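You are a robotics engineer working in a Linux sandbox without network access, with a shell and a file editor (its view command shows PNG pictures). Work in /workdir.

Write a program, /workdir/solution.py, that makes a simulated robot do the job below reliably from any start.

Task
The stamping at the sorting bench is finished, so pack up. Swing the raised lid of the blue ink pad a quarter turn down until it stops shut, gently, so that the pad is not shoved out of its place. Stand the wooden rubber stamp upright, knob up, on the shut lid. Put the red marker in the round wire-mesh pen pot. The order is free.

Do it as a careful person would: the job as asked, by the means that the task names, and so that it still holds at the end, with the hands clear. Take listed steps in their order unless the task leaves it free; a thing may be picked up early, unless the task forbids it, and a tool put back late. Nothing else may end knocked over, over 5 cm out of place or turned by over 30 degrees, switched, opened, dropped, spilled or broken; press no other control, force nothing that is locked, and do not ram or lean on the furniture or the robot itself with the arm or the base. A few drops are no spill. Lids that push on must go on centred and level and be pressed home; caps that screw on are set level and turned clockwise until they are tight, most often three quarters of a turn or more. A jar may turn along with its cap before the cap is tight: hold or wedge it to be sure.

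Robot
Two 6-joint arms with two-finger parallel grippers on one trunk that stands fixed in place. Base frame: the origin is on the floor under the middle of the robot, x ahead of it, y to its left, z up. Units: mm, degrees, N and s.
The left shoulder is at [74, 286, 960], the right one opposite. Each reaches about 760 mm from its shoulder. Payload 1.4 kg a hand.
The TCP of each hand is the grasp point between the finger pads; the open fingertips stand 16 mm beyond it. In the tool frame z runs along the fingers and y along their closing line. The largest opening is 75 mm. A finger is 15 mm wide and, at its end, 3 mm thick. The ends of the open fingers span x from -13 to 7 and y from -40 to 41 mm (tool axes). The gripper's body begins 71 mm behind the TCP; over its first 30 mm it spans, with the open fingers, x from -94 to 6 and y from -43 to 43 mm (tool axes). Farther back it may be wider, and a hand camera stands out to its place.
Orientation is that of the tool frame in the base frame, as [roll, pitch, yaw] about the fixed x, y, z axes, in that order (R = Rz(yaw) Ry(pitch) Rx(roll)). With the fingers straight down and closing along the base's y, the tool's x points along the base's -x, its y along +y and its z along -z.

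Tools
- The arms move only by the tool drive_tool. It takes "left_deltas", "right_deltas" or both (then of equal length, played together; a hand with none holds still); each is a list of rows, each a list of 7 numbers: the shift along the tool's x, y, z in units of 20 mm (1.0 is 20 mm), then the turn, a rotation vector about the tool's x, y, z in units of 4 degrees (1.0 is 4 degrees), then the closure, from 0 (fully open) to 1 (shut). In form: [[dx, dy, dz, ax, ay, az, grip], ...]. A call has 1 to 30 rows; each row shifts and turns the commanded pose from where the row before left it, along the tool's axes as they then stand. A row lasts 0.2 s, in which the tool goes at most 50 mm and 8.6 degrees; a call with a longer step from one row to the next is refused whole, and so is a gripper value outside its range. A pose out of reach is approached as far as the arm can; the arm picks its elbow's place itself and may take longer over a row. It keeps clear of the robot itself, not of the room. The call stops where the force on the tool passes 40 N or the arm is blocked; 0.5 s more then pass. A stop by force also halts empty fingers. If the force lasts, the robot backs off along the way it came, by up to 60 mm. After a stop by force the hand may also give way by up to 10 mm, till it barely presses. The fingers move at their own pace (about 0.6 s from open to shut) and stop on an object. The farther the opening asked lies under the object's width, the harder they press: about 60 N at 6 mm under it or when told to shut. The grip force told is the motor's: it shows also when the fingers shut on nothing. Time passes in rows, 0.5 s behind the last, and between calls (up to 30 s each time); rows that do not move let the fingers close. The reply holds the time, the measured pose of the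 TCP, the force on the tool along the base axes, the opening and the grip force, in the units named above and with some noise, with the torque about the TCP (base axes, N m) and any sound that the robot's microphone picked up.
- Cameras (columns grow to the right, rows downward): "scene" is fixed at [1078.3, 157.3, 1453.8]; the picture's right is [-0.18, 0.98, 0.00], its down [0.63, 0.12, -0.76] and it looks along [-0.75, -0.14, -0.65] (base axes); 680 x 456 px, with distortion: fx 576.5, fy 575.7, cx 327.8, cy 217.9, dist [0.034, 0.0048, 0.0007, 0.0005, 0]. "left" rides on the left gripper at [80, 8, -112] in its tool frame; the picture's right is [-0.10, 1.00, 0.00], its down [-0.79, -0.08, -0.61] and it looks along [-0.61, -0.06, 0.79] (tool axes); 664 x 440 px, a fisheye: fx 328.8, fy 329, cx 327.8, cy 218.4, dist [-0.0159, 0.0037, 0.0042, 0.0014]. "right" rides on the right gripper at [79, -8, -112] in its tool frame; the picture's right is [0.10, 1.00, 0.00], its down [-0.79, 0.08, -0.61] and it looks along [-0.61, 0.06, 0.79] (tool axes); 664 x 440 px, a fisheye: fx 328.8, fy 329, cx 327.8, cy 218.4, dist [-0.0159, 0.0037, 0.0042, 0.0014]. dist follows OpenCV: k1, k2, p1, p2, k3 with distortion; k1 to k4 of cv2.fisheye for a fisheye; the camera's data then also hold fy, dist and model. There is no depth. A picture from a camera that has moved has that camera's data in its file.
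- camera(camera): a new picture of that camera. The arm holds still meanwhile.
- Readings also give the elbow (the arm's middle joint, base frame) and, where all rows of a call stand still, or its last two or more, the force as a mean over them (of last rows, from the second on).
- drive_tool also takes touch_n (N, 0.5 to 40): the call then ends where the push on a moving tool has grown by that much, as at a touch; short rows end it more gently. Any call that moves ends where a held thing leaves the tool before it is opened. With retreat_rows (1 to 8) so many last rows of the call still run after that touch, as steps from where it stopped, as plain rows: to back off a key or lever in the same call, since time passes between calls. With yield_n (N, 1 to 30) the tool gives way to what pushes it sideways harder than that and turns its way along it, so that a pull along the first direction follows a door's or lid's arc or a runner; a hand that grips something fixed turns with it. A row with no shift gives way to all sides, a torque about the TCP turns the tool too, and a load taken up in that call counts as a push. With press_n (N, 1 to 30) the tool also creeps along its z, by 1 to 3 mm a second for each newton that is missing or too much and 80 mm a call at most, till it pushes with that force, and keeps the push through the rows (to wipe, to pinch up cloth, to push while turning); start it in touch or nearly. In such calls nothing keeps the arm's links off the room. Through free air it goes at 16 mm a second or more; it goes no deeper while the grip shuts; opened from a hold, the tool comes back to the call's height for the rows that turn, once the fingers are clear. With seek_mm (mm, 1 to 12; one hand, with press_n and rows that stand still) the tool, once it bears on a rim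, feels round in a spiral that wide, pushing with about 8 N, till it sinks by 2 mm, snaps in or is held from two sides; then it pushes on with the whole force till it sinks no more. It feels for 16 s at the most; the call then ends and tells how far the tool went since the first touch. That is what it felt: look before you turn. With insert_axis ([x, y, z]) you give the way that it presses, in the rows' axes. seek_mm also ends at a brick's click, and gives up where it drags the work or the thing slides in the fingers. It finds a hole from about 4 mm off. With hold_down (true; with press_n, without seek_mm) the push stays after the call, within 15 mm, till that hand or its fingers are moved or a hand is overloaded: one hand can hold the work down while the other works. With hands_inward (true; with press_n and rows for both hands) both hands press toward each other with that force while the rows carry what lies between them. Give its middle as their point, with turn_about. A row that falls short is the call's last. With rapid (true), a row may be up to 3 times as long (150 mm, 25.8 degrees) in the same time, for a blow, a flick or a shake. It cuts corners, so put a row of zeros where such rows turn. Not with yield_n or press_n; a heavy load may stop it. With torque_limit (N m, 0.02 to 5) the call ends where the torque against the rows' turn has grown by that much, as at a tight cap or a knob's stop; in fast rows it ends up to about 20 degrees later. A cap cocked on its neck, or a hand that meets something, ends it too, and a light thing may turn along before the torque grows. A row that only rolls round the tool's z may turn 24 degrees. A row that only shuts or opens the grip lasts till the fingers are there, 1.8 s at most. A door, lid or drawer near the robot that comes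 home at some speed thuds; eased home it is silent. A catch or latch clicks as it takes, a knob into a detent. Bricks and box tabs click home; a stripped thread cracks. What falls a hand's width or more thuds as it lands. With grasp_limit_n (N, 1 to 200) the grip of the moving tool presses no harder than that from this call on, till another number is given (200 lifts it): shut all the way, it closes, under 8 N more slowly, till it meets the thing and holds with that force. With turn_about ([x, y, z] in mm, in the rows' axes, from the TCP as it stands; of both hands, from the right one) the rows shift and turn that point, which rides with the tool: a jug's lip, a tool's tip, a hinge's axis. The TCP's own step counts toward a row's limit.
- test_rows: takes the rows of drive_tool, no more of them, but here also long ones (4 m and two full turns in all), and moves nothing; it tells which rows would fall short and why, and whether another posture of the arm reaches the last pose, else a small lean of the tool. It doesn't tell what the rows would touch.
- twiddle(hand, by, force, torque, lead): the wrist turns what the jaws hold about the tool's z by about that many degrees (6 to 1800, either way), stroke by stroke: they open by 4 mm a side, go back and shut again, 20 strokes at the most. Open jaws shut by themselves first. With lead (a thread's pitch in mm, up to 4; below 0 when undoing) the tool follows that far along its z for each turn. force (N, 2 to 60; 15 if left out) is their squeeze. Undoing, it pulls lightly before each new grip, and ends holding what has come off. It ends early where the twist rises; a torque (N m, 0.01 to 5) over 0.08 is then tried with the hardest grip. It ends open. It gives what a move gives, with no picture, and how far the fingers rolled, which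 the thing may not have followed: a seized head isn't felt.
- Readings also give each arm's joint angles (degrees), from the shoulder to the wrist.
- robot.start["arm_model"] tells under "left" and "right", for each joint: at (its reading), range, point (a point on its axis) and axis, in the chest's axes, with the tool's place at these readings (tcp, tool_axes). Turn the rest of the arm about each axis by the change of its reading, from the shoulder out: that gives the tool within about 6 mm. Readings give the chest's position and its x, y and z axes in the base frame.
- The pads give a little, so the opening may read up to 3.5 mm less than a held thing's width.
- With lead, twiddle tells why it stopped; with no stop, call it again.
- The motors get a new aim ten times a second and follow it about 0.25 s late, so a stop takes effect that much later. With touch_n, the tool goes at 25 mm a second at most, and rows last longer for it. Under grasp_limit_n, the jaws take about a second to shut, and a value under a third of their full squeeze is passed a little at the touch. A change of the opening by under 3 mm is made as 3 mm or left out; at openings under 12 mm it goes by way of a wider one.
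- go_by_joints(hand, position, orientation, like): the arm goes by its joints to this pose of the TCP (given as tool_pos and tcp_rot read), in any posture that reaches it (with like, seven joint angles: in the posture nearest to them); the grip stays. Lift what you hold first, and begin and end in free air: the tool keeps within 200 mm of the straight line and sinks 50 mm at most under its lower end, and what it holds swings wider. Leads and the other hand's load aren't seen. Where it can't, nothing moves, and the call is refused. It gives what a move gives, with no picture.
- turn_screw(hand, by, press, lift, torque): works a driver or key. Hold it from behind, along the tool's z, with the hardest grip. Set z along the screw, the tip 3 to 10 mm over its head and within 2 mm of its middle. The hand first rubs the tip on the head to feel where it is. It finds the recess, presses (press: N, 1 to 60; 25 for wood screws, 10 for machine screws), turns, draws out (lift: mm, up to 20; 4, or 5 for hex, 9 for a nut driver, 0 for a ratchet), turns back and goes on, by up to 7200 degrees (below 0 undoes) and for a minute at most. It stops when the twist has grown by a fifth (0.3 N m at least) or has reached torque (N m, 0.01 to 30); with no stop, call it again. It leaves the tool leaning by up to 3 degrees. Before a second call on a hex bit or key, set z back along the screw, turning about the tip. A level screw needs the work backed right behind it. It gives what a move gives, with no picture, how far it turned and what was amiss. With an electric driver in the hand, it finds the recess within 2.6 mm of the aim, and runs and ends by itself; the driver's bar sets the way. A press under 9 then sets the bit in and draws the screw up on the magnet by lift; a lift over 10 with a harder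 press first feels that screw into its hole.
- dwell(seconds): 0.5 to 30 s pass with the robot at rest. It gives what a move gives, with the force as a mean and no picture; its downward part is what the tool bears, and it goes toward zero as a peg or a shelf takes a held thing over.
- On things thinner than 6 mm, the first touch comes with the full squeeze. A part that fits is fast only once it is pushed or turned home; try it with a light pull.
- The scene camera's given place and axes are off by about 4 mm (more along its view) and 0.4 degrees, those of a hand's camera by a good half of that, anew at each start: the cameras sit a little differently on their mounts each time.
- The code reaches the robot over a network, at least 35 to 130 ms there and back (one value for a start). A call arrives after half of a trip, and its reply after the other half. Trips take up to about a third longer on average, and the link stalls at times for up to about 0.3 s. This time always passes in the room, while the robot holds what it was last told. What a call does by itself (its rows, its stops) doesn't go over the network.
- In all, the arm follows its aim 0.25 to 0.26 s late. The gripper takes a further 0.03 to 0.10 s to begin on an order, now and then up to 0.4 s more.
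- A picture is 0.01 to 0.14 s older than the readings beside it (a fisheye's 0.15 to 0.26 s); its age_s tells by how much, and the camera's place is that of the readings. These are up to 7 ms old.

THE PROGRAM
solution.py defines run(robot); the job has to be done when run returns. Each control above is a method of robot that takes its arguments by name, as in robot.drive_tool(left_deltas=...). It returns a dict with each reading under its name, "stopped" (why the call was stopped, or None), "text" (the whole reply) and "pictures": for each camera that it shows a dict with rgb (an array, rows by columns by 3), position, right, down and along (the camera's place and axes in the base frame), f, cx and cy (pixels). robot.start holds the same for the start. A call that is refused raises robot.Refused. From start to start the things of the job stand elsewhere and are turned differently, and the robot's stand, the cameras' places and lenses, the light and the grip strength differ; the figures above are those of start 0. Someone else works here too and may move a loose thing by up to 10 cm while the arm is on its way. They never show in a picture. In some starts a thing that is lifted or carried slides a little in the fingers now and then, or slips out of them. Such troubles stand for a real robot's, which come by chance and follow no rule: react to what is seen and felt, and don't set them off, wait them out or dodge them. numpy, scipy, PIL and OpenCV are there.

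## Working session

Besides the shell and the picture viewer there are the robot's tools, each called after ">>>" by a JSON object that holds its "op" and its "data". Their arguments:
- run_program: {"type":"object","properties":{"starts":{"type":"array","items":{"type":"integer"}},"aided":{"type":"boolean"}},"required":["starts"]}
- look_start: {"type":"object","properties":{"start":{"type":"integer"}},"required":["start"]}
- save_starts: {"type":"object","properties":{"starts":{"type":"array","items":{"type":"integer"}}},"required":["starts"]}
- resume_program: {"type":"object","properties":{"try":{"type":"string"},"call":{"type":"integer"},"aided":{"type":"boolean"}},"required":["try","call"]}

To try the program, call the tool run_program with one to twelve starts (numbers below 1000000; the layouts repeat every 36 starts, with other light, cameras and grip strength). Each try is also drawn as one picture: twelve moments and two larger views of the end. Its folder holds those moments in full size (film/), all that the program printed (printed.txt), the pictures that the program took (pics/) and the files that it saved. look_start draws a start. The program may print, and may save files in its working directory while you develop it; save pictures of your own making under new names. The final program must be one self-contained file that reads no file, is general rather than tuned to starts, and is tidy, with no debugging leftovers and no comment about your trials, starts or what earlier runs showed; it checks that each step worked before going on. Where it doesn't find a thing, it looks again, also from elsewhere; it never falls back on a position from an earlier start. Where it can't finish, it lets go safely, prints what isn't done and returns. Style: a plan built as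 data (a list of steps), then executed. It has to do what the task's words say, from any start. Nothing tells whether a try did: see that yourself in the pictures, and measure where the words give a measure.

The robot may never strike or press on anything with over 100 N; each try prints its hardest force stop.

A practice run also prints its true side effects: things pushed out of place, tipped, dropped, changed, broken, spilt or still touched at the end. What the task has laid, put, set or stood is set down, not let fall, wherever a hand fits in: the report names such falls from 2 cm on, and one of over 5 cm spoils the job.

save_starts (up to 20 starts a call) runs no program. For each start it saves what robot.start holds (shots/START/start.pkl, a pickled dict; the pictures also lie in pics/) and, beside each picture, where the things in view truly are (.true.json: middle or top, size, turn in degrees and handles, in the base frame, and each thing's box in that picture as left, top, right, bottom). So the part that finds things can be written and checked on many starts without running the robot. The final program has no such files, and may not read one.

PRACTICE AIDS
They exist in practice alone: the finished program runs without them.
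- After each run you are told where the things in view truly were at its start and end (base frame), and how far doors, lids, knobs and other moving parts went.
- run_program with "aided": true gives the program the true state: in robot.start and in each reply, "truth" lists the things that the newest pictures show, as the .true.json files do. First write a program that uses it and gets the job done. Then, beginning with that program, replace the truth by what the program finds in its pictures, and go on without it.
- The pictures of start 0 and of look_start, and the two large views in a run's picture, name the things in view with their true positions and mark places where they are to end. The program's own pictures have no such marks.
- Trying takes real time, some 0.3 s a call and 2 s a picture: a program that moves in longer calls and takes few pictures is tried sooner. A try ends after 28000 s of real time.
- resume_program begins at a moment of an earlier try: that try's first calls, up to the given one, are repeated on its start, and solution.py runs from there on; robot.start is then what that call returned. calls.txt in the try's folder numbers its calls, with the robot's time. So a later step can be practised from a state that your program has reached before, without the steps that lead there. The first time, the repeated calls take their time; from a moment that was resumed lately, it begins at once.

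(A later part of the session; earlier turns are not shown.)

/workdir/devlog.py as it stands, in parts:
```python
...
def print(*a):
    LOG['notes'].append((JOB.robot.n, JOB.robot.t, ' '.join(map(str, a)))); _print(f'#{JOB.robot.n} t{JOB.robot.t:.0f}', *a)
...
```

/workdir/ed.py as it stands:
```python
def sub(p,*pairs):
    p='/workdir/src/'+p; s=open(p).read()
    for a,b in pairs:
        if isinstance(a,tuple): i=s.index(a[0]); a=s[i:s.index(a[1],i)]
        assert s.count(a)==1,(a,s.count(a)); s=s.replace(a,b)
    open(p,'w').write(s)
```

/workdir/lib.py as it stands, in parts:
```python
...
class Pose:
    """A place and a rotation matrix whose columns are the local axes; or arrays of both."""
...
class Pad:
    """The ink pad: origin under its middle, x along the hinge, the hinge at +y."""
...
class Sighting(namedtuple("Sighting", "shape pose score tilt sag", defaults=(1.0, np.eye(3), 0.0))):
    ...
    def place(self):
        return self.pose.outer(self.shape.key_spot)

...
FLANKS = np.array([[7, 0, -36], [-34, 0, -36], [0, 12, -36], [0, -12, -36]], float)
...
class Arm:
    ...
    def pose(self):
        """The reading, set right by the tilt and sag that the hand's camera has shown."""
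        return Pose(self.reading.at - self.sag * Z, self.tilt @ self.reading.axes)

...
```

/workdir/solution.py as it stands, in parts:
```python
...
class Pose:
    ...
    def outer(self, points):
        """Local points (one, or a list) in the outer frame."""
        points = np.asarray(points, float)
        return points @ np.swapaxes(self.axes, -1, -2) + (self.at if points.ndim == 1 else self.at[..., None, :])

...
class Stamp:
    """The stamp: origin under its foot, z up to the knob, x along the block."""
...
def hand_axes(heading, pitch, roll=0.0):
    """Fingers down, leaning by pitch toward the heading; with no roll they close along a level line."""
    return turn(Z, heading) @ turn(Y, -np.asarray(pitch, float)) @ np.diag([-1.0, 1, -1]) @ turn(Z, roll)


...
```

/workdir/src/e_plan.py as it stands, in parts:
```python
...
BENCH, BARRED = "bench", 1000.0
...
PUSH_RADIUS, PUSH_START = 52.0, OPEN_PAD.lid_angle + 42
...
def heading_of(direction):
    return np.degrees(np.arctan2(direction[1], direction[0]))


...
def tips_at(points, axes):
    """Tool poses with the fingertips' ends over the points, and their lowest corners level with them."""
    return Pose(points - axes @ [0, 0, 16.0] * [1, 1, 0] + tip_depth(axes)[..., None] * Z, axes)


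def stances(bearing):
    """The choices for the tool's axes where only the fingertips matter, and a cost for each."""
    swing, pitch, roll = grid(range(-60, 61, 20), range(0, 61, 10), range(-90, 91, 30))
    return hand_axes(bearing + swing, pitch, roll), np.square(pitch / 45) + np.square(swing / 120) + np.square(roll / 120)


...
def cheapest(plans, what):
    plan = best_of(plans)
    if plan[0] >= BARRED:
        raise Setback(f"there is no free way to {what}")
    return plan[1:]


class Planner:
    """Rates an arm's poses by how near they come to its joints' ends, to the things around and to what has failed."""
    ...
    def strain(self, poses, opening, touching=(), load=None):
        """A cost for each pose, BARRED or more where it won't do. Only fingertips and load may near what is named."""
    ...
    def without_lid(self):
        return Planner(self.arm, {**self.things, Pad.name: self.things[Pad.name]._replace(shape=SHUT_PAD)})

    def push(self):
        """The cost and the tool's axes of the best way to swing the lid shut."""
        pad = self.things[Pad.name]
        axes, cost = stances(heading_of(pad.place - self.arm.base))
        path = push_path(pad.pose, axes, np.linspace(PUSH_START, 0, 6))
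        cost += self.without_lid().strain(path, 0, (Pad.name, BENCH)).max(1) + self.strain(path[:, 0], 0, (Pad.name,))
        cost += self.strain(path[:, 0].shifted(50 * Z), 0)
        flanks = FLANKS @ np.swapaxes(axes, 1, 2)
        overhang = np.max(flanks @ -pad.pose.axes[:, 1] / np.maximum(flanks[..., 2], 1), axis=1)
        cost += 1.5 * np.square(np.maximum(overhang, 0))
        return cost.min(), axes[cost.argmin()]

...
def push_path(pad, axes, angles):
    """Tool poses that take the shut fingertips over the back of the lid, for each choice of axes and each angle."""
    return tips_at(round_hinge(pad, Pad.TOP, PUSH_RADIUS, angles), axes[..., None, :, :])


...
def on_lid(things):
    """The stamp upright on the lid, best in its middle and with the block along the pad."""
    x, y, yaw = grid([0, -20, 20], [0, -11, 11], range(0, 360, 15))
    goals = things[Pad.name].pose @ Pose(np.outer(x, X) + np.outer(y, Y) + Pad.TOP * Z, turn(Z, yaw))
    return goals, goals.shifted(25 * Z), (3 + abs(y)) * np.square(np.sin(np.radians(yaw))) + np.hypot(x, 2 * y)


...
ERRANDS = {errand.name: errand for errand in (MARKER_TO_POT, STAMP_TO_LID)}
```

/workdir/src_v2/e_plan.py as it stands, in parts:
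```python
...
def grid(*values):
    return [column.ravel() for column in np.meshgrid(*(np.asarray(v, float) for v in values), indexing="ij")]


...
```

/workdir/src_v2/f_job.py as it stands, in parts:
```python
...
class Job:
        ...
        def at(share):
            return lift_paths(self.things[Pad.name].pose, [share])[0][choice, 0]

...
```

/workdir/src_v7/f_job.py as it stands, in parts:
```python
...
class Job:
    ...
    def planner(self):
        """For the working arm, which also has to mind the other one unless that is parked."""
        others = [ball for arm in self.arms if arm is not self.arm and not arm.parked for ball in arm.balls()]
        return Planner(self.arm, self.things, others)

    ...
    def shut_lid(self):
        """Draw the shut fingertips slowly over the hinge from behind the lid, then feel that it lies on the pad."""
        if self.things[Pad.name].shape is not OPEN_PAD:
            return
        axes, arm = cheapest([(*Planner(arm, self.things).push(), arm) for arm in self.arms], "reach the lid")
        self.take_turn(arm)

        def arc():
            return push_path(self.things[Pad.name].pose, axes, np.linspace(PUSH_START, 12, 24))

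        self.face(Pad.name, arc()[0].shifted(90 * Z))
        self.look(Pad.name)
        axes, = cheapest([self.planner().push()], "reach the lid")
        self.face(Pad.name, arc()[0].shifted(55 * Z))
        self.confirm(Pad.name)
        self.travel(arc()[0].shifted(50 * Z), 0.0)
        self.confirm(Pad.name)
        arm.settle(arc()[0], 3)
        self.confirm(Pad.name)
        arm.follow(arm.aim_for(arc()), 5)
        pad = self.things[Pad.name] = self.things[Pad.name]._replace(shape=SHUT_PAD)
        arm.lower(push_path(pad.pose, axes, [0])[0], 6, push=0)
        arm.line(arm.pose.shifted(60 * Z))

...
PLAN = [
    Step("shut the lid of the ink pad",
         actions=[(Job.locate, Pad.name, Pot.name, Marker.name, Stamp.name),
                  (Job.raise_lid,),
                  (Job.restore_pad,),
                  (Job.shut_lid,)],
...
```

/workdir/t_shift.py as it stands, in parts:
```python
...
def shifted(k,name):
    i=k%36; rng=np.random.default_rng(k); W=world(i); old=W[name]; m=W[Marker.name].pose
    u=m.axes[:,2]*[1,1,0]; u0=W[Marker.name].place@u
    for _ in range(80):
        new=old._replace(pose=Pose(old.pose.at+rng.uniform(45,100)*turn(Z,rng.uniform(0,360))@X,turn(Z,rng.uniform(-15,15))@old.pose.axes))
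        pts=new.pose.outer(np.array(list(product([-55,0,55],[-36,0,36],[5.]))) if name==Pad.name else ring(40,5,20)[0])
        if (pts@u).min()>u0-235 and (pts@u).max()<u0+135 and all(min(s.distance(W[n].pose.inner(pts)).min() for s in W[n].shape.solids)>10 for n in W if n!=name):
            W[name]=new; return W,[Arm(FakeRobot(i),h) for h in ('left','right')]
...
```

```bash
cd /workdir; export OMP_NUM_THREADS=1 OPENBLAS_NUM_THREADS=1; python3 t_plan.py "range(36)" | cut -c1-230; cat t_shift.py; ls
```

```text
0: push 0.8 0.3 | marker 1.5 1003.8 [31,56,82,16,105,27] tilt 30 > [27,44,104,51,148,-68] tilt 60 gc0.0 |  stamp inf 1.0 [6,58,64,46,74,-52] tilt 20 > [19,35,103,21,90,0] tilt 20 gc0.0 0.2s
1: push 0.8 1.0 | marker 1.5 7.1 [35,62,69,24,107,32] tilt 30 > [-18,39,113,34,30,84] tilt 60 gc0.0 |  stamp 2.7 1.3 [9,34,109,34,70,-80] tilt 20 > [23,56,65,39,94,10] tilt 20 gc0.0 0.4s
2: push 1017.4 0.9 | marker 1.5 3.2 [31,56,82,16,105,27] tilt 30 > [-13,36,118,23,30,94] tilt 60 gc0.0 |  stamp inf 2.1 [6,39,105,41,130,97] tilt 40 > [27,59,67,15,101,14] tilt 40 gc0.0 0.2s
3: push 0.3 0.3 | marker 1.5 1002.0 [32,38,118,-2,105,28] tilt 30 > [-16,51,88,43,30,88] tilt 60 gc0.0 |  stamp 1.1 0.9 [37,43,93,44,90,52] tilt 0 > [31,59,60,61,90,91] tilt 0 gc0.0 0.6s
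4: push 1.8 0.2 | marker 1.5 1000.5 [38,42,109,4,108,34] tilt 30 > [-17,46,99,39,30,86] tilt 60 gc0.0 |  stamp 2.3 1.4 [15,20,134,27,90,-90] tilt 0 > [19,46,85,50,90,24] tilt 0 gc0.0 0.4s
5: push 0.5 0.3 | marker 2.2 1002.4 [34,48,97,10,106,30] tilt 30 > [-4,65,61,53,30,81] tilt 60 gc0.4 |  stamp 1.7 1.7 [29,28,120,15,80,-29] tilt 20 > [28,62,54,49,77,-40] tilt 20 gc0.8 0.5s
6: push 5.3 0.3 | marker 1.5 3.5 [38,42,109,4,108,34] tilt 30 > [-6,48,94,48,31,78] tilt 60 gc0.0 |  stamp 2.5 0.8 [14,32,113,35,90,-91] tilt 0 > [31,57,63,60,90,-39] tilt 0 gc0.0 0.3s
7: push 2.1 0.2 | marker 1.8 2.7 [46,45,108,-3,118,39] tilt 40 > [6,48,86,39,40,99] tilt 50 gc0.0 |  stamp 1.9 1.0 [33,26,124,30,90,-72] tilt 0 > [28,45,85,49,90,-20] tilt 0 gc0.0 0.2s
8: push 2.9 0.6 | marker 1.4 2.2 [34,48,97,10,106,30] tilt 30 > [-9,38,116,42,31,72] tilt 60 gc0.0 |  stamp 3.8 0.9 [12,23,129,29,90,-78] tilt 0 > [15,60,57,63,90,-60] tilt 0 gc0.2 0.3s
9: push 0.5 0.5 | marker 1.5 9.0 [32,38,118,-2,105,28] tilt 30 > [-27,38,116,46,32,67] tilt 60 gc0.0 |  stamp 1.6 1.5 [21,26,124,30,90,6] tilt 0 > [29,61,56,63,90,-66] tilt 0 gc0.2 0.4s
10: push 4.3 0.5 | marker 3.7 5.9 [39,71,53,22,114,32] tilt 40 > [-7,34,110,27,41,102] tilt 50 gc0.0 |  stamp 4.9 1.1 [6,27,126,-1,78,-21] tilt 30 > [12,59,61,35,71,-36] tilt 30 gc0.0 0.3s
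11: push 0.7 0.2 | marker 1.5 1003.9 [31,56,82,16,105,27] tilt 30 > [-27,42,108,49,32,68] tilt 60 gc0.0 |  stamp inf 1.5 [4,41,97,42,90,-71] tilt 0 > [26,61,56,63,90,-43] tilt 0 gc0.7 0.2s
12: push 8.2 0.5 | marker 1.4 2.2 [35,62,69,24,107,32] tilt 30 > [2,41,109,26,30,95] tilt 60 gc0.0 |  stamp inf 1.8 [-18,40,100,33,61,-76] tilt 30 > [17,64,52,37,76,-26] tilt 30 gc0.2 0.2s
13: push 6281.6 1.0 | marker inf 1.5 [6,27,136,0,109,48] tilt 25 > [9,54,80,51,33,79] tilt 57 gc0.4 |  stamp inf 1.4 [-79,15,141,24,90,71] tilt 0 > [-47,15,136,30,90,20] tilt 0 gc0.0 0.3s
14: push 6081.0 0.3 | marker 4.3 4.2 [45,61,71,26,111,41] tilt 30 > [35,55,77,39,30,100] tilt 60 gc0.0 |  stamp 31.7 1.1 [25,36,106,38,90,-34] tilt 0 > [10,62,55,64,90,-61] tilt 0 gc0.2 0.3s
15: push 6186.0 0.1 | marker inf 1.5 [11,33,125,8,111,53] tilt 25 > [16,61,66,48,33,91] tilt 57 gc0.4 |  stamp inf 1.1 [-30,19,135,26,90,-75] tilt 0 > [-16,28,115,37,90,6] tilt 0 gc0.0 0.3s
16: push 1.8 0.3 | marker 1.4 3.1 [31,56,82,16,105,27] tilt 30 > [-9,48,95,52,31,73] tilt 60 gc0.0 |  stamp 3.4 0.8 [5,29,119,14,82,-24] tilt 20 > [19,61,56,43,89,-2] tilt 20 gc0.0 0.2s
17: push 0.6 0.3 | marker 1.8 2012.2 [28,44,106,4,104,25] tilt 30 > [23,51,89,28,149,-104] tilt 60 gc0.0 |  stamp 1.3 0.5 [38,47,86,47,90,53] tilt 0 > [20,56,66,58,90,37] tilt 0 gc0.0 0.4s
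18: push 3.6 0.2 | marker 1.4 1.5 [43,47,98,12,110,39] tilt 30 > [-3,31,129,26,30,84] tilt 60 gc0.0 |  stamp 3.5 0.6 [-5,26,124,30,90,-5] tilt 0 > [16,43,89,48,90,28] tilt 0 gc0.0 0.3s
19: push 0.8 0.3 | marker 1.4 1.8 [34,48,97,10,106,30] tilt 30 > [-4,31,129,28,30,81] tilt 60 gc0.0 |  stamp 3.6 0.7 [-11,22,130,28,90,94] tilt 0 > [16,53,71,56,90,94] tilt 0 gc0.0 0.3s
20: push 2029.2 0.2 | marker inf 1.3 [6,27,136,0,109,48] tilt 25 > [11,59,77,53,25,80] tilt 65 gc0.0 |  stamp inf 1.2 [-56,17,138,25,90,-71] tilt 0 > [-35,19,129,32,90,28] tilt 0 gc0.0 0.2s
21: push 1.1 0.5 | marker 1.5 1008.1 [31,56,82,16,105,27] tilt 30 > [21,47,96,47,149,-79] tilt 60 gc0.0 |  stamp inf 1.6 [8,41,100,9,94,7] tilt 30 > [25,63,54,34,81,-16] tilt 30 gc0.2 0.2s
22: push 5.9 0.7 | marker 1.5 1004.5 [28,44,106,4,104,25] tilt 30 > [-16,47,96,39,30,88] tilt 60 gc0.0 |  stamp 1.7 1.7 [28,31,116,17,64,-59] tilt 30 > [34,58,64,33,107,31] tilt 30 gc0.0 0.4s
23: push 5048.1 1.5 | marker 1.4 1.7 [35,62,69,24,107,32] tilt 30 > [4,39,113,22,30,98] tilt 60 gc0.0 |  stamp 10.5 0.7 [6,33,111,36,90,-39] tilt 0 > [12,60,58,62,90,-54] tilt 0 gc0.0 0.2s
24: push 1.2 1.1 | marker 1.5 2013.6 [28,65,62,26,104,25] tilt 30 > [-22,47,97,47,31,77] tilt 60 gc0.0 |  stamp 1.9 0.8 [14,32,114,14,90,-1] tilt 20 > [22,60,58,44,97,20] tilt 20 gc0.0 0.3s
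25: push 1041.2 0.5 | marker 1.5 1002.0 [32,38,118,-2,105,28] tilt 30 > [-22,51,89,51,31,77] tilt 60 gc0.0 |  stamp 4.9 1.4 [2,18,136,26,90,62] tilt 0 > [10,57,64,59,90,92] tilt 0 gc0.7 0.4s
26: push 3.2 0.3 | marker 8.0 inf [30,64,62,50,92,29] tilt 5 > [15,41,116,27,22,91] tilt 68 gc1.7 |  stamp 1.5 1.3 [16,26,123,31,90,76] tilt 0 > [27,57,63,60,90,96] tilt 0 gc0.2 0.2s
27: push 0.9 0.3 | marker 1.9 3.4 [39,54,85,17,108,35] tilt 30 > [1,46,98,34,30,92] tilt 60 gc0.0 |  stamp 2.1 1.6 [20,22,130,16,74,-53] tilt 20 > [20,61,55,54,72,-61] tilt 20 gc0.7 0.5s
28: push 6104.2 1.0 | marker 1.9 1002.0 [34,65,60,33,104,32] tilt 25 > [30,63,63,50,147,-89] tilt 57 gc0.4 |  stamp 2113.8 1.1 [15,43,97,14,104,26] tilt 30 > [5,62,56,32,94,6] tilt 30 gc0.0 0.3s
29: push 1.7 0.3 | marker 3.2 7.9 [37,44,110,-8,113,30] tilt 40 > [-1,52,76,53,40,89] tilt 50 gc0.0 |  stamp 4.0 1.1 [20,32,113,35,90,5] tilt 0 > [14,47,82,51,90,-69] tilt 0 gc0.0 0.3s
30: push 1.2 2.8 | marker 3.1 4.3 [32,53,84,26,100,30] tilt 20 > [-3,41,109,34,29,85] tilt 61 gc0.4 |  stamp 1.8 1.8 [39,28,121,13,98,23] tilt 20 > [22,64,50,46,88,-5] tilt 20 gc0.0 0.5s
31: push 6056.8 0.9 | marker 1.6 1001.6 [34,48,97,10,106,30] tilt 30 > [25,40,110,22,150,-99] tilt 60 gc0.0 |  stamp 4.1 1.0 [10,31,115,34,90,-35] tilt 0 > [16,59,60,61,90,-84] tilt 0 gc0.0 0.4s
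32: push 1.2 0.7 | marker 1.5 1001.9 [34,48,97,10,106,30] tilt 30 > [-12,44,102,29,30,96] tilt 60 gc0.0 |  stamp 4.3 1.5 [-13,12,147,4,65,-54] tilt 30 > [26,62,56,43,114,49] tilt 30 gc0.0 0.4s
33: push 1.5 0.3 | marker 1.4 6.9 [39,54,86,17,108,35] tilt 30 > [-2,54,82,47,30,87] tilt 60 gc0.0 |  stamp inf 0.8 [-1,38,102,40,90,-46] tilt 0 > [23,51,75,54,90,11] tilt 0 gc0.0 0.4s
34: push 0.8 0.3 | marker 7.6 inf [27,50,91,35,92,27] tilt 5 > [5,39,123,42,25,68] tilt 68 gc1.7 |  stamp 3.2 0.7 [16,44,91,44,90,-59] tilt 0 > [37,57,63,60,90,-13] tilt 0 gc0.0 0.4s
35: push 0.5 1.5 | marker 1.7 1002.4 [32,38,118,-2,105,28] tilt 30 > [-12,42,107,26,30,96] tilt 60 gc0.0 |  stamp 2.7 1.3 [8,40,99,44,70,-97] tilt 20 > [31,57,64,39,91,3] tilt 20 gc0.0 0.4s
from t_plan import *
def shifted(k,name):
    i=k%36; rng=np.random.default_rng(k); W=world(i); old=W[name]; m=W[Marker.name].pose
    u=m.axes[:,2]*[1,1,0]; u0=W[Marker.name].place@u
    for _ in range(80):
        new=old._replace(pose=Pose(old.pose.at+rng.uniform(45,100)*turn(Z,rng.uniform(0,360))@X,turn(Z,rng.uniform(-15,15))@old.pose.axes))
        pts=new.pose.outer(np.array(list(product([-55,0,55],[-36,0,36],[5.]))) if name==Pad.name else ring(40,5,20)[0])
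        if (pts@u).min()>u0-235 and (pts@u).max()<u0+135 and all(min(s.distance(W[n].pose.inner(pts)).min() for s in W[n].shape.solids)>10 for n in W if n!=name):
            W[name]=new; return W,[Arm(FakeRobot(i),h) for h in ('left','right')]
def relay(W,A,E):
    least=lambda W: min(Planner(a,W).carry(E)[0] for a in A)
    c=least(W)
    if c<BARRED: return c
    o=W[E.name]; goals,entries,cost=on_bench(W,o,W[E.target].place)
    cost+=[least(Things({**W,E.name:o._replace(pose=g)})) for g in goals]
    return 200+min(Planner(a,W).carry(E._replace(target=BENCH,goals=lambda t:(goals,entries,cost)))[0] for a in A)
def two(k):
    name=Pot.name if k>=1000 else Pad.name
    s=shifted(k,name)
    if not s: return
    W,A=s; c=[min(Planner(a,W).push()[0] for a in A)]; W[Pad.name]=W[Pad.name]._replace(shape=SHUT_PAD)
    c.append(relay(W,A,MARKER_TO_POT)); del W[Marker.name]; W[Pot.name]=W[Pot.name]._replace(shape=FULL_POT); c.append(relay(W,A,STAMP_TO_LID))
    return np.minimum(c,1000),f'{k} ({k%36}) {name} {W[name].place[:2].round()} {heading_of(W[name].pose.axes[:,0]):.0f} {np.minimum(c,1000).round()}'
if __name__=='__main__':
    R=[]
    with mp.Pool(2) as p:
        for s in p.imap(two,eval(sys.argv[1])):
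            if s:
                R.append(s[0])
                if max(s[0])>40: print(s[1],flush=True)
    R=np.array(R); print(len(R),(R<BARRED).mean(0).round(3),(R<40).mean(0).round(3))
bench.py
bench2.py
bench3.py
build.sh
bview.py
data.py
dev.py
devlog.py
e1.py
e2.py
e3.py
ed.py
edit1.py
edit10.py
edit11.py
edit12.py
edit13.py
edit2.py
edit3.py
edit4.py
edit5.py
edit6.py
edit7.py
edit8.py
edit9.py
exp1.py
exp10.py
exp11.py
exp12.py
exp13.py
exp14.py
exp15.py
exp16.py
exp17.py
exp18.py
exp19.py
exp2.py
exp20.py
exp21.py
exp22.py
exp3.py
exp4.py
exp5.py
exp6.py
exp7.py
exp8.py
exp9.py
f_job_old.py
gal.py
held.py
heldeval.py
heldfit.py
heldpics.py
heldprof.py
heldset.py
heldstat.py
hist.py
kin0.py
lib.py
lib_old.py
mk.sh
mkres.py
pics
rel.py
replay.py
runs
sheet.py
shots
show.py
solution.py
src
src_v1
src_v2
src_v3
src_v4
src_v5
src_v6
src_v7
start0
t2.py
t3.py
t4.py
t5.py
t6.py
t7.py
t_b.py
t_c.py
t_cam.py
t_col.py
t_col2.py
t_drift.py
t_ease.py
t_false.py
t_fing.py
t_forms.py
t_forms2.py
t_forms3.py
t_forms4.py
t_forms5.py
t_forms6.py
t_forms7.py
t_fp.py
t_gaze.py
t_glare.py
t_hand.py
t_held.py
t_inc.py
t_k.py
t_lift.py
t_lift2.py
t_low.py
t_lowf.py
t_moved.py
t_os.py
t_pinch.py
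t_pinch10.py
t_pinch11.py
t_pinch2.py
t_pinch3.py
t_pinch4.py
t_pinch5.py
t_pinch6.py
t_pinch7.py
t_pinch8.py
t_pinch9.py
t_plan.py
t_plan2.py
t_plan3.py
t_scene.py
t_scene2.py
t_shift.py
t_side.py
t_tmp.py
t_tmp2.py
t_two.py
t_two_pass.py
t_van.py
t_wb.py
t_wb2.py
v
```

```bash
cd /workdir; export OMP_NUM_THREADS=1 OPENBLAS_NUM_THREADS=1; time python3 t_shift.py "range(360)"; cat replay.py; cat runs/075_start2065/printed.txt | head -20
```

```text
85 (13) ink pad [ 176. -449.] 146 [1000.    2.   11.]
101 (29) ink pad [ 422. -152.] 126 [1000.    3.    1.]
121 (13) ink pad [ 199. -381.] 157 [1000.    2.    8.]
337 (13) ink pad [ 211. -412.] 155 [1000.    2.    2.]
344 (20) ink pad [ 206. -388.] -18 [1000.    1.    4.]
360 [0.986 1.    1.   ] [0.986 1.    1.   ]
"""state(RUN:START, n): a Job as it stood after call n"""
from show import *
class Fake:
    def __init__(s, i): s.start = pickle.load(open(f'/workdir/shots/{i%36}/start.pkl','rb')); s.Refused = ValueError
def state(run, n):
    L = load(run); job = Job(Fake(int(run.split(':')[1])))
    e = ([e for e in L['views'] if e['n'] > n] + L['views'][-1:])[0]
    for k, s in e['things'].items(): job.things[k] = sg(s)
    for a in job.arms:
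        d = e['arms'][a.side]; a.tilt, a.sag, a.reading, a.width, a.angles = d['tilt'], d['sag'], Pose(*d['reading']), d['width'], d['angles']
        if d['load']: a.load = Load(Sighting(getattr(lib, d['load'][0]), ORIGIN), Pose(*d['load'][2]), Pose(*d['load'][1]))
        ms = [m for m in L['moves'] if m['side'] == a.side and m['n'] <= n]
        if ms:
            m = ms[-1]; a.read({f'{a.side}_tcp_rot': m['rot'], f'{a.side}_tool_pos': m['pos'], f'{a.side}_joint angles': m['q'], f'{a.side}_gripper_width': m['w'], f'{a.side}_contact_force': m['F']}); a.aim = Pose(*m['aim']); job.last = a if m['n'] == n else getattr(job, 'last', a)
    job.arm = job.last
    return job
#103 t164 setback: there is no free way to take the rubber stamp
#103 t164 setback: the stamp is not standing on the lid
#104 t164 setback: there is no free way to take the rubber stamp
#104 t164 setback: the stamp is not standing on the lid
#105 t164 setback: there is no free way to take the rubber stamp
#105 t164 setback: the stamp is not standing on the lid
#116 t271 setback: there is no free way to take the rubber stamp
#116 t271 setback: the stamp is not standing on the lid
#117 t271 setback: there is no free way to take the rubber stamp
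#117 t271 setback: the stamp is not standing on the lid
#118 t271 setback: there is no free way to take the rubber stamp
#118 t271 setback: the stamp is not standing on the lid
#163 t434 setback: the ink pad is not where it was
#168 t440 setback: the ink pad is not where it was
#173 t446 setback: the ink pad is not where it was
#197 t481 setback: the stamp is not standing on the lid
#226 t580 setback: the ink pad was not found
#226 t580 setback: the stamp is not standing on the lid
#239 t621 setback: there is no free way to take the rubber stamp
#239 t621 setback: the stamp is not standing on the lid
real	1m2.051s
user	2m0.976s
sys	0m1.282s
```

```bash
cd /workdir; export OMP_NUM_THREADS=1 OPENBLAS_NUM_THREADS=1; cat > t_push2.py <<'E'
from t_shift import *
def push(self, x):
    pad = self.things[Pad.name]
    axes, cost = stances(heading_of(pad.place - self.arm.base))
    path = push_path(pad.pose @ Pose(x*X), axes, np.linspace(PUSH_START, 0, 6))
    cost += self.without_lid().strain(path, 0, (Pad.name, BENCH)).max(1) + self.strain(path[:, 0], 0, (Pad.name,))
    cost += self.strain(path[:, 0].shifted(50 * Z), 0)
    flanks = FLANKS @ np.swapaxes(axes, 1, 2)
    overhang = np.max(flanks @ -pad.pose.axes[:, 1] / np.maximum(flanks[..., 2], 1), axis=1)
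    cost += 1.5 * np.square(np.maximum(overhang, 0))
    return cost.min()
def f(k):
    s=shifted(k,Pad.name)
    if not s: return
    W,A=s
    c=[min(push(Planner(a,W),x) for a in A) for x in (0,-36,36)]
    return k,k%36,W[Pad.name].place[:2].round(),np.round(c,1)
if __name__=='__main__':
    with mp.Pool(2) as p:
        R=[r for r in p.imap(f,range(1000)) if r]
    for r in R:
        if r[3][0]>15: print(*r)
    print(len(R), np.mean([r[3][0]>1000 for r in R]), np.mean([r[3].min()>1000 for r in R]))
E
time python3 t_push2.py
```

```text
85 13 [ 176. -449.] [2021.5    8.  1020.9]
101 29 [ 422. -152.] [2.0207e+03 1.0000e+00 5.0000e+00]
121 13 [ 199. -381.] [1.0284e+03 1.4000e+00 3.0586e+03]
337 13 [ 211. -412.] [1.0059e+03 1.0000e-01 1.0282e+03]
344 20 [ 206. -388.] [1.0060e+03 1.0295e+03 3.0000e-01]
373 13 [ 128. -478.] [1007.3 1010.3 1014.4]
409 13 [ 185. -408.] [1028.5    4.3 3065.2]
481 13 [ 157. -395.] [1044.8 1018.9 3077.6]
517 13 [ 156. -400.] [1034.1 1017.8 3065.6]
589 13 [ 215. -377.] [1.0180e+03 2.0000e-01 3.0654e+03]
615 3 [431. -59.] [2.0212e+03 1.8000e+00 3.8000e+00]
697 13 [ 190. -420.] [1018.6    1.2 1027.8]
769 13 [ 179. -419.] [1019.3    5.4 1032.4]
903 3 [440. -62.] [2.0136e+03 2.8000e+00 1.0000e+00]
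1000 0.014 0.003
real	1m59.570s
user	3m43.759s
sys	0m11.066s
```

```bash
cd /workdir; grep -n "stances\|push_path\|round_hinge" src/*; cat devlog.py | head -80; cat exp4.py exp12.py exp18.py
```

```text
src/c_view.py:208:        distances = np.hypot(*(spots - middle)[:, :2].T)
src/c_view.py:209:        spots = spots[(coloured | (distances < 20)) & (distances <= radius) & on_near_bench(spots)]
src/e_plan.py:46:def stances(bearing):
src/e_plan.py:150:        axes, cost = stances(heading_of(pad.place - self.arm.base))
src/e_plan.py:151:        path = push_path(pad.pose, axes, np.linspace(PUSH_START, 0, 6))
src/e_plan.py:259:def round_hinge(pad, height, radius, angles):
src/e_plan.py:265:def push_path(pad, axes, angles):
src/e_plan.py:267:    return tips_at(round_hinge(pad, Pad.TOP, PUSH_RADIUS, angles), axes[..., None, :, :])
src/f_job.py:269:            return push_path(self.things[Pad.name].pose, axes, np.linspace(PUSH_START, 12, 24))
src/f_job.py:282:        arm.lower(push_path(pad.pose, axes, [0])[0], 6, push=0)


# ======== development only
import pickle, time, traceback, sys
LOG = dict(views=[], moves=[], notes=[])
def _pp(p): return (np.array(p.at), np.array(p.axes))
def _sn(shape): return [k for k in 'OPEN_PAD LEANING_PAD FLAT_PAD SHUT_PAD MARKER POT FULL_POT STAMP STAMP_ON_LID STAMP_ON_SIDE STAMP_ON_END'.split() if globals()[k] is shape][0]
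def _where(): return [f.name for f in traceback.extract_stack() if f.name in Job.__dict__ or f.name in ('lower', 'settle', 'grip')]
def _sg(s): return s and (_sn(s.shape), _pp(s.pose), s.score, s.tilt, s.sag)
class _Spy:
    def __init__(s, robot):
        s.robot, s.start, s.Refused, s.n, s.t = robot, robot.start, robot.Refused, 0, 0
        if 'left' not in s.start['pictures']: s.start = dict(s.start, pictures={c: s.camera(camera=c)['pictures'][c] for c in ('left', 'right', 'scene')})
    def camera(s, **k):
        s.n += 1; r = s.robot.camera(**k); s.last = r; s.t = r.get('t', s.t); return r
    def drive_tool(s, **k):
        s.n += 1; r = s.robot.drive_tool(**k); s.t = r['t']
        side = 'left' if 'left_deltas' in k else 'right'
        a = [x for x in JOB.arms if x.side == side][0]; aim = a.aim
        for row in k[side + '_deltas']: aim = aim @ Pose(np.array(row[:3]) * 20, Rotation.from_rotvec(np.array(row[3:6]) * 4, degrees=True).as_matrix())
        LOG['moves'].append(dict(n=s.n, t=r['t'], side=side, aim=_pp(aim), rows=len(k[side + '_deltas']), pos=r[side + '_tool_pos'], rot=r[side + '_tcp_rot'], F=r[side + '_contact_force'], T=r[side + '_wrist_torque'],
            w=r[side + '_gripper_width'], g=r[side + '_grasp_force'], q=r[side + '_joint angles'], stopped=r['stopped'], where=_where(),
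            extra={k: v for k, v in r.items() if not k.startswith(('left_', 'right_', 'right joints', 'left joints', 'chest')) and k not in ('text', 't', 'stopped', 'truth', 'pictures')}))
        return r
    def __getattr__(s, n): return getattr(s.robot, n)
_init = Job.__init__
def _i(self, robot):
    global JOB; JOB = self; _init(self, robot)
Job.__init__ = _i
_view = Job.view
def _v(self, arm=None):
    v = _view(self, arm)
    p = dict(v.picture); p['rgb'] = cv2.imencode('.png', np.asarray(p['rgb'], np.uint8))[1]
    v.entry = dict(n=self.robot.n, t=self.robot.t, cam=arm.side if arm else 'scene', picture=p, tcp=v.tcp, camera=_pp(v.camera), likeliest=v.likeliest, blind=np.packbits(v.blind), truth=self.robot.last.get('truth'), finds=[], notes=[],
        arms={a.side: dict(reading=_pp(a.reading), pose=_pp(a.pose), tilt=a.tilt, sag=a.sag, width=a.width, angles=a.angles, load=a.load and (_sn(a.load.shape), _pp(a.load.pose), _pp(a.load.grasped))) for a in self.arms},
        things={n: _sg(s) for n, s in self.things.items()}, where=_where())
    LOG['views'].append(v.entry); return v
Job.view = _v
def _wrap(name):
    f = getattr(View, name)
    def w(self, *a):
        r = f(self, *a)
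        if hasattr(self, 'entry'):
            if name == 'area': self.entry['notes'].append(f'area {r:.0f}')
            else:
                old = a[0] if name == 'find_again' else None
                self.entry['finds'].append(dict(kind=name, old=_sg(old), new=_sg(r[0] if name == 'find_any' and r else r or None), camera=_pp(self.camera), tcp=self.tcp, share=old and self.share_seen(old.shape, old.pose), offset=old and r and r.offset(old), all=self._all)); 
        self._all = []
        return r
    setattr(View, name, w)
for _n in ('find_again', 'find_any', 'area'): _wrap(_n)
_find = View.find
def _f(self, *a):
    r = _find(self, *a); self._all = getattr(self, '_all', []) + [_sg(x) for x in r]; return r
View.find = _f
_settle = Arm.settle
def settle(self, target, within):
    try: _settle(self, target, within)
    finally: LOG.setdefault('settle', []).append((JOB.robot.n, _where(), self.pose.at - target.at, angle_between(self.pose, target)))
Arm.settle = settle
_lower = Arm.lower
def lower(self, *a, **k):
    r = _lower(self, *a, **k); LOG.setdefault('lower', []).append((JOB.robot.n, _where(), self.load and self.load.shape.name, r)); return r
Arm.lower = lower
_print = print
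def print(*a):
    LOG['notes'].append((JOB.robot.n, JOB.robot.t, ' '.join(map(str, a)))); _print(f'#{JOB.robot.n} t{JOB.robot.t:.0f}', *a)
_run = run
def run(robot):
    try: _run(_Spy(robot))
    except Exception: traceback.print_exc(file=sys.stdout)
    finally: pickle.dump(LOG, open('log.pkl', 'wb'))

# experiment harness: resumes with the true places as first beliefs
def _truth_things(job):
    r = job.robot.camera(camera='scene'); T = {t['name']: t for t in r['truth']}
    def P(n): return Pose([*T[n]['centre'][:2], 720.], turn(Z, T[n]['yaw']))
    a = T['ink pad lid']['now']
    job.things[Pad.name] = Sighting(FLAT_PAD if a > 130 else OPEN_PAD if a > 30 else SHUT_PAD, P(Pad.name)); job.forms[Pad.name] = [job.things[Pad.name].shape]
    job.things[Stamp.name] = Sighting(STAMP, P(Stamp.name)); job.things[Pot.name] = Sighting(POT, P(Pot.name))
    R = turn(Z, T[Marker.name]['yaw'] + 90); job.things[Marker.name] = Sighting(MARKER, Pose(P(Marker.name).at + R @ X * 7.75, R) @ MARKER.rest)
def _tell(job, cam='scene'):
    job.view(None if cam == 'scene' else job.arm); T = {t['name']: t for t in job.robot.last['truth']}
    print('truth', [(T[n]['centre'], T[n].get('now', T[n].get('yaw'))) for n in ('ink pad', 'ink pad lid') if n in T])
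def _exp(robot):
    job = Job(robot); _truth_things(job)
    job.raise_lid(); _tell(job)
_run = _exp
VARIANTS = [1, 2]
def _state(job):
    r = job.robot.robot.camera(camera='scene'); T = {t['name']: t for t in r['truth']}
    p = T.get("ink pad", dict(centre=[0,0,0], yaw=0)); return np.array(p["centre"]), p["yaw"], T.get("ink pad lid", {}).get("now", -1)
def _knock(job):
    _truth_things(job); pad = job.things[Pad.name]
    if pad.shape is not OPEN_PAD: return
    mirror = Things({**job.things, Pad.name: pad._replace(pose=pad.pose @ Pose([0, 72, 0], turn(Z, 180)))})
    axes, arm = cheapest([(*Planner(arm, mirror).push(), arm) for arm in job.arms], "knock")
    job.take_turn(arm); path = push_path(mirror[Pad.name].pose, axes, np.linspace(132, 60, 10)); job.things[Pad.name] = pad._replace(shape=SHUT_PAD)
    job.travel(path[0].shifted(60 * Z), 0.); arm.follow(arm.as_read(path), 8); arm.line(arm.pose.shifted(60 * Z)); job.park()
def _exp(robot):
    global V
    job = Job(robot)
    for V in VARIANTS:
        job.attempt([(_knock,)]); a = _state(job)
        if a[2] < 170: job.attempt([(_knock,)]); a = _state(job)
        if a[2] < 170: _print('not flat', a[2]); break
        _truth_things(job); n = job.robot.n; job.attempt([(Job.raise_lid,)]); job.park(); b = _state(job)
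        _print(V, '#', n, 'lid', b[2], 'pad', ((b[0] - a[0]) @ turn(Z, a[1]))[:2].round(), (b[1] - a[1] + 180) % 360 - 180)
_run = _exp
def _exp(robot):
    job = Job(robot)
    job.attempt([(_knock,)]); a = _state(job)
    if a[2] < 170: job.attempt([(_knock,)]); a = _state(job)
    if a[2] < 170: _print('not flat', a[2]); return
    _truth_things(job); job.forms[Pad.name] = PAD_FORMS
    def say(tag):
        b = _state(job); _print(tag, '#', job.robot.n, job.arm.side, 'lid', b[2], 'pad', ((b[0] - a[0]) @ turn(Z, a[1]))[:2].round(), (b[1] - a[1] + 180) % 360 - 180)
    _lead = Job.lead_pad
    def lead(self, plan):
        def p(planner):
            r = plan(planner); lead.last = r; return r
        try: _lead(self, p)
        finally: r = lead.last; say(f'c{r[0]:.0f} at {r[1][0].outer(16 * Z).round()} to {_sn(r[3].shape)} {r[3].pose.at[:2].round()} {turn_vector(r[3].pose.axes)[2]:.0f}')
    Job.lead_pad = lead
    for _ in range(3):
        job.attempt(PLAN[0].actions)
        if job.attempt(PLAN[0].checks): break
    say('end')
_run = _exp
```

```bash
cd /workdir; python3 - <<'E'
from ed import sub
sub('e_plan.py',('''def stances(bearing):
    """The choices for the tool's axes where only the fingertips matter, and a cost for each."""
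    swing, pitch, roll = grid(range(-60, 61, 20), range(0, 61, 10), range(-90, 91, 30))
    return hand_axes(bearing + swing, pitch, roll), np.square(pitch / 45) + np.square(swing / 120) + np.square(roll / 120)
''','''def push_stances(bearing, hinge):
    """The choices for the tool's axes, each with a shift along the hinge, and a cost for each."""
    swing, pitch, roll, shift = grid(range(-60, 61, 20), range(0, 61, 10), range(-90, 91, 30), [0, -34, 34])
    cost = np.square(pitch / 45) + np.square(swing / 120) + np.square(roll / 120) + abs(shift) / 3
    return Pose(np.outer(shift, hinge), hand_axes(bearing + swing, pitch, roll)), cost
'''),
('''        """The cost and the tool's axes of the best way to swing the lid shut."""
        pad = self.things[Pad.name]
        axes, cost = stances(heading_of(pad.place - self.arm.base))
        path = push_path(pad.pose, axes, np.linspace(PUSH_START, 0, 6))
''','''        """The cost and the stance of the best way to swing the lid shut."""
        pad = self.things[Pad.name]
        stances, cost = push_stances(heading_of(pad.place - self.arm.base), pad.pose.axes[:, 0])
        path = push_path(pad.pose, stances, np.linspace(PUSH_START, 0, 6))
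'''),
('np.swapaxes(axes, 1, 2)\n        overhang','np.swapaxes(stances.axes, 1, 2)\n        overhang'),
('return cost.min(), axes[cost.argmin()]','return cost.min(), stances[cost.argmin()]'),
('''def round_hinge(pad, height, radius, angles):
    """Points on an arc about the hinge's line, at angles that count like the lid's."""
    angles = np.radians(angles)[:, None]
    return pad.outer([0, Pad.HALF_WIDTH, height] + radius * (np.sin(angles) * Z - np.cos(angles) * Y))


def push_path(pad, axes, angles):
    """Tool poses that take the shut fingertips over the back of the lid, for each choice of axes and each angle."""
    return tips_at(round_hinge(pad, Pad.TOP, PUSH_RADIUS, angles), axes[..., None, :, :])
''','''def push_path(pad, stances, angles):
    """Tool poses that take the shut fingertips over the back of the lid, for each stance and each of the lid's angles."""
    angles = np.radians(angles)[:, None]
    arc = pad.outer([0, Pad.HALF_WIDTH, Pad.TOP] + PUSH_RADIUS * (np.sin(angles) * Z - np.cos(angles) * Y))
    return tips_at(arc + stances.at[..., None, :], stances.axes[..., None, :, :])
'''))
sub('f_job.py',('axes, arm = cheapest([(*Planner(arm, self.things).push()','stance, arm = cheapest([(*Planner(arm, self.things).push()'),
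('push_path(self.things[Pad.name].pose, axes,','push_path(self.things[Pad.name].pose, stance,'),
('axes, = cheapest([self.planner().push()]','stance, = cheapest([self.planner().push()]'),
('push_path(pad.pose, axes, [0])','push_path(pad.pose, stance, [0])'))
E
./build.sh
cat > exp23.py <<'E'
# off-centre push and off-centre stamp, forced
_ps = push_stances
def push_stances(b, h):
    s, c = _ps(b, h); return s, c + 40 * (np.linalg.norm(s.at, axis=1) < 1)
def _on(things):
    g, e, c = on_lid(things); d = np.linalg.norm((g.at - things[Pad.name].pose.at)[:, :2], axis=1); return g, e, c + 60 * (d < 22)
STAMP_TO_LID = STAMP_TO_LID._replace(goals=_on); ERRANDS[Stamp.name] = STAMP_TO_LID
PLAN[2].actions[2:] = [(a, STAMP_TO_LID) for a, _ in PLAN[2].actions[2:]]
del PLAN[1]
E
./mk.sh exp23.py; tail -3 solution.py
```

```text
STAMP_TO_LID = STAMP_TO_LID._replace(goals=_on); ERRANDS[Stamp.name] = STAMP_TO_LID
PLAN[2].actions[2:] = [(a, STAMP_TO_LID) for a, _ in PLAN[2].actions[2:]]
del PLAN[1]
```

>>> {"op": "run_program", "data": {"starts": [13,20,29,3,0,7], "aided": true}}

```text
start 13: the program ran to its end; ended at 203 s after 126 calls; force stops 0; side effects: none; picture: runs/076_start13/film.png
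truly, at the start (base frame, mm): ink pad lid middle [202.0, -490.0, 764.0], turned to 85.0 degrees (shut 0.0, open 180.0); rubber stamp middle [139.0, -519.0, 759.0], turned -116.0 degrees; ink pad middle [223.0, -457.0, 726.0], turned 147.0 degrees; red marker middle [403.0, -325.0, 727.0], turned -135.0 degrees; pen pot middle [467.0, -70.0, 769.0], turned 7.0 degrees; marker cap middle [450.0, -372.0, 727.0], turned -135.0 degrees; oblong clear tub middle [523.0, -536.0, 754.0], turned -137.0 degrees
truly, at the end (base frame, mm): ink pad lid middle [224.0, -457.0, 733.0], turned to -0.0 degrees (shut 0.0, open 180.0); rubber stamp middle [254.0, -456.0, 775.0], turned -32.0 degrees; ink pad middle [224.0, -457.0, 726.0], turned 147.0 degrees; red marker middle [403.0, -325.0, 727.0], turned -135.0 degrees; pen pot middle [467.0, -70.0, 769.0], turned 7.0 degrees; oblong transfer offcut middle [335.0, -727.0, 725.0], its own corners [[342.0, -698.0, 724.0], [307.0, -736.0, 724.0], [327.0, -755.0, 724.0], [363.0, -717.0, 724.0]], 100% lying open; cut-out transfer middle [363.0, -731.0, 725.0], its own corners [[361.0, -695.0, 724.0], [327.0, -730.0, 726.0], [376.0, -753.0, 724.0], [385.0, -744.0, 724.0]], 100% lying open; marker cap middle [450.0, -372.0, 727.0], turned -135.0 degrees; oblong clear tub middle [523.0, -536.0, 754.0], turned -137.0 degrees; pointed transfer offcut middle [337.0, -776.0, 724.0], its own corners [[333.0, -758.0, 724.0], [333.0, -758.0, 724.0], [335.0, -792.0, 724.0], [352.0, -779.0, 724.0]], 100% lying open
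truly, parts that move: ink pad lid turns from 0 (shut) to 180 (open) degrees: 85 at the start, -0 to 85 on the way, -0 at the end; large catalogue cover turns from 0 (shut) to 178 (open) degrees: -0 at the start, -0 to -0 on the way, -0 at the end
#75 t124 setback: the stamp is not standing on the lid
#126 t203 All done.

start 20: the program ran to its end; ended at 123 s after 75 calls; force stops 0; side effects: none; picture: runs/076_start20/film.png
truly, at the start (base frame, mm): ink pad lid middle [297.0, -400.0, 764.0], turned to 85.0 degrees (shut 0.0, open 180.0); rubber stamp middle [166.0, -522.0, 759.0], turned 46.0 degrees; ink pad middle [277.0, -433.0, 726.0], turned -32.0 degrees; red marker middle [403.0, -325.0, 727.0], turned -135.0 degrees; pen pot middle [453.0, -42.0, 769.0], turned -102.0 degrees; marker cap middle [450.0, -372.0, 727.0], turned -135.0 degrees; oblong clear tub middle [523.0, -536.0, 754.0], turned -137.0 degrees
truly, at the end (base frame, mm): ink pad lid middle [277.0, -433.0, 733.0], turned to -0.0 degrees (shut 0.0, open 180.0); rubber stamp middle [257.0, -428.0, 775.0], turned -31.0 degrees; ink pad middle [277.0, -433.0, 726.0], turned -33.0 degrees; red marker middle [403.0, -325.0, 727.0], turned -135.0 degrees; pen pot middle [453.0, -42.0, 769.0], turned -102.0 degrees; oblong transfer offcut middle [335.0, -727.0, 725.0], its own corners [[342.0, -698.0, 724.0], [307.0, -736.0, 724.0], [327.0, -755.0, 724.0], [363.0, -717.0, 724.0]], 100% lying open; marker cap middle [450.0, -372.0, 727.0], turned -135.0 degrees; cut-out transfer middle [363.0, -731.0, 725.0], its own corners [[361.0, -695.0, 724.0], [327.0, -730.0, 726.0], [376.0, -753.0, 724.0], [385.0, -744.0, 724.0]], 100% lying open; oblong clear tub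 middle [523.0, -536.0, 754.0], turned -137.0 degrees; pointed transfer offcut middle [337.0, -776.0, 724.0], its own corners [[333.0, -758.0, 724.0], [333.0, -758.0, 724.0], [335.0, -792.0, 724.0], [352.0, -779.0, 724.0]], 100% lying open
truly, parts that move: ink pad lid turns from 0 (shut) to 180 (open) degrees: 85 at the start, -0 to 85 on the way, -0 at the end; large catalogue cover turns from 0 (shut) to 178 (open) degrees: -0 at the start, -0 to -0 on the way, -0 at the end
#75 t123 All done.

start 29: the program ran to its end; ended at 130 s after 77 calls; force stops 0; side effects: none; picture: runs/076_start29/film.png
truly, at the start (base frame, mm): ink pad lid middle [448.0, -245.0, 764.0], turned to 85.0 degrees (shut 0.0, open 180.0); rubber stamp middle [352.0, -193.0, 759.0], turned -131.0 degrees; ink pad middle [483.0, -227.0, 726.0], turned 117.0 degrees; red marker middle [515.0, 55.0, 727.0], turned -90.0 degrees; pen pot middle [517.0, 140.0, 769.0], turned -131.0 degrees; marker cap middle [581.0, 55.0, 727.0], turned -90.0 degrees
truly, at the end (base frame, mm): ink pad lid middle [484.0, -227.0, 733.0], turned to -0.0 degrees (shut 0.0, open 180.0); rubber stamp middle [483.0, -209.0, 775.0], turned -62.0 degrees; ink pad middle [484.0, -227.0, 726.0], turned 118.0 degrees; red marker middle [515.0, 55.0, 727.0], turned -90.0 degrees; pen pot middle [517.0, 140.0, 769.0], turned -131.0 degrees
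truly, parts that move: ink pad lid turns from 0 (shut) to 180 (open) degrees: 85 at the start, -0 to 85 on the way, -0 at the end; large catalogue cover turns from 0 (shut) to 178 (open) degrees: -0 at the start, -0 to -0 on the way, -0 at the end
#77 t130 All done.

start 3: the program ran to its end; ended at 146 s after 77 calls; force stops 0; side effects: ink pad was pushed out of place; picture: runs/076_start3/film.png
truly, at the start (base frame, mm): ink pad lid middle [422.0, -2.0, 764.0], turned to 85.0 degrees (shut 0.0, open 180.0); rubber stamp middle [354.0, -43.0, 759.0], turned -63.0 degrees; ink pad middle [459.0, -14.0, 726.0], turned 72.0 degrees; red marker middle [465.0, 105.0, 727.0], turned -90.0 degrees; pen pot middle [518.0, 249.0, 769.0], turned 79.0 degrees; marker cap middle [532.0, 105.0, 727.0], turned -90.0 degrees
truly, at the end (base frame, mm): ink pad lid middle [440.0, -64.0, 733.0], turned to -0.0 degrees (shut 0.0, open 180.0); rubber stamp middle [447.0, -90.0, 775.0], turned -110.0 degrees; ink pad middle [440.0, -64.0, 726.0], turned 71.0 degrees; red marker middle [465.0, 105.0, 727.0], turned -90.0 degrees; pen pot middle [518.0, 249.0, 769.0], turned 79.0 degrees
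truly, parts that move: ink pad lid turns from 0 (shut) to 180 (open) degrees: 85 at the start, -0 to 85 on the way, -0 at the end
#77 t146 All done.

start 0: the program ran to its end; ended at 125 s after 75 calls; force stops 0; side effects: none; picture: runs/076_start0/film.png
truly, at the start (base frame, mm): ink pad lid middle [424.0, -157.0, 764.0], turned to 85.0 degrees (shut 0.0, open 180.0); rubber stamp middle [567.0, -231.0, 759.0], turned 124.0 degrees; ink pad middle [463.0, -162.0, 726.0], turned 83.0 degrees; red marker middle [565.0, 55.0, 727.0], turned -90.0 degrees; pen pot middle [427.0, 309.0, 769.0], turned -148.0 degrees
truly, at the end (base frame, mm): ink pad lid middle [465.0, -162.0, 733.0], turned to -0.0 degrees (shut 0.0, open 180.0); rubber stamp middle [477.0, -180.0, 775.0], turned 83.0 degrees; ink pad middle [465.0, -162.0, 726.0], turned 83.0 degrees; red marker middle [565.0, 55.0, 727.0], turned -90.0 degrees; pen pot middle [427.0, 309.0, 769.0], turned -148.0 degrees
truly, parts that move: ink pad lid turns from 0 (shut) to 180 (open) degrees: 85 at the start, -0 to 85 on the way, -0 at the end; large catalogue cover turns from 0 (shut) to 178 (open) degrees: -0 at the start, -0 to -0 on the way, -0 at the end
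#75 t125 All done.

start 7: the program ran to its end; ended at 147 s after 82 calls; force stops 0; side effects: none; picture: runs/076_start7/film.png
truly, at the start (base frame, mm): ink pad lid middle [457.0, -124.0, 764.0], turned to 85.0 degrees (shut 0.0, open 180.0); rubber stamp middle [328.0, -165.0, 759.0], turned 150.0 degrees; ink pad middle [418.0, -126.0, 726.0], turned -87.0 degrees; red marker middle [465.0, 5.0, 727.0], turned -90.0 degrees; pen pot middle [500.0, 90.0, 769.0], turned 180.0 degrees; marker cap middle [531.0, 5.0, 727.0], turned -90.0 degrees
truly, at the end (base frame, mm): ink pad lid middle [418.0, -126.0, 733.0], turned to -0.0 degrees (shut 0.0, open 180.0); rubber stamp middle [400.0, -107.0, 775.0], turned 93.0 degrees; ink pad middle [418.0, -126.0, 726.0], turned -87.0 degrees; red marker middle [465.0, 5.0, 727.0], turned -90.0 degrees; pen pot middle [500.0, 90.0, 769.0], turned 180.0 degrees
truly, parts that move: ink pad lid turns from 0 (shut) to 180 (open) degrees: 85 at the start, -0 to 85 on the way, -0 at the end
#82 t147 All done.
```

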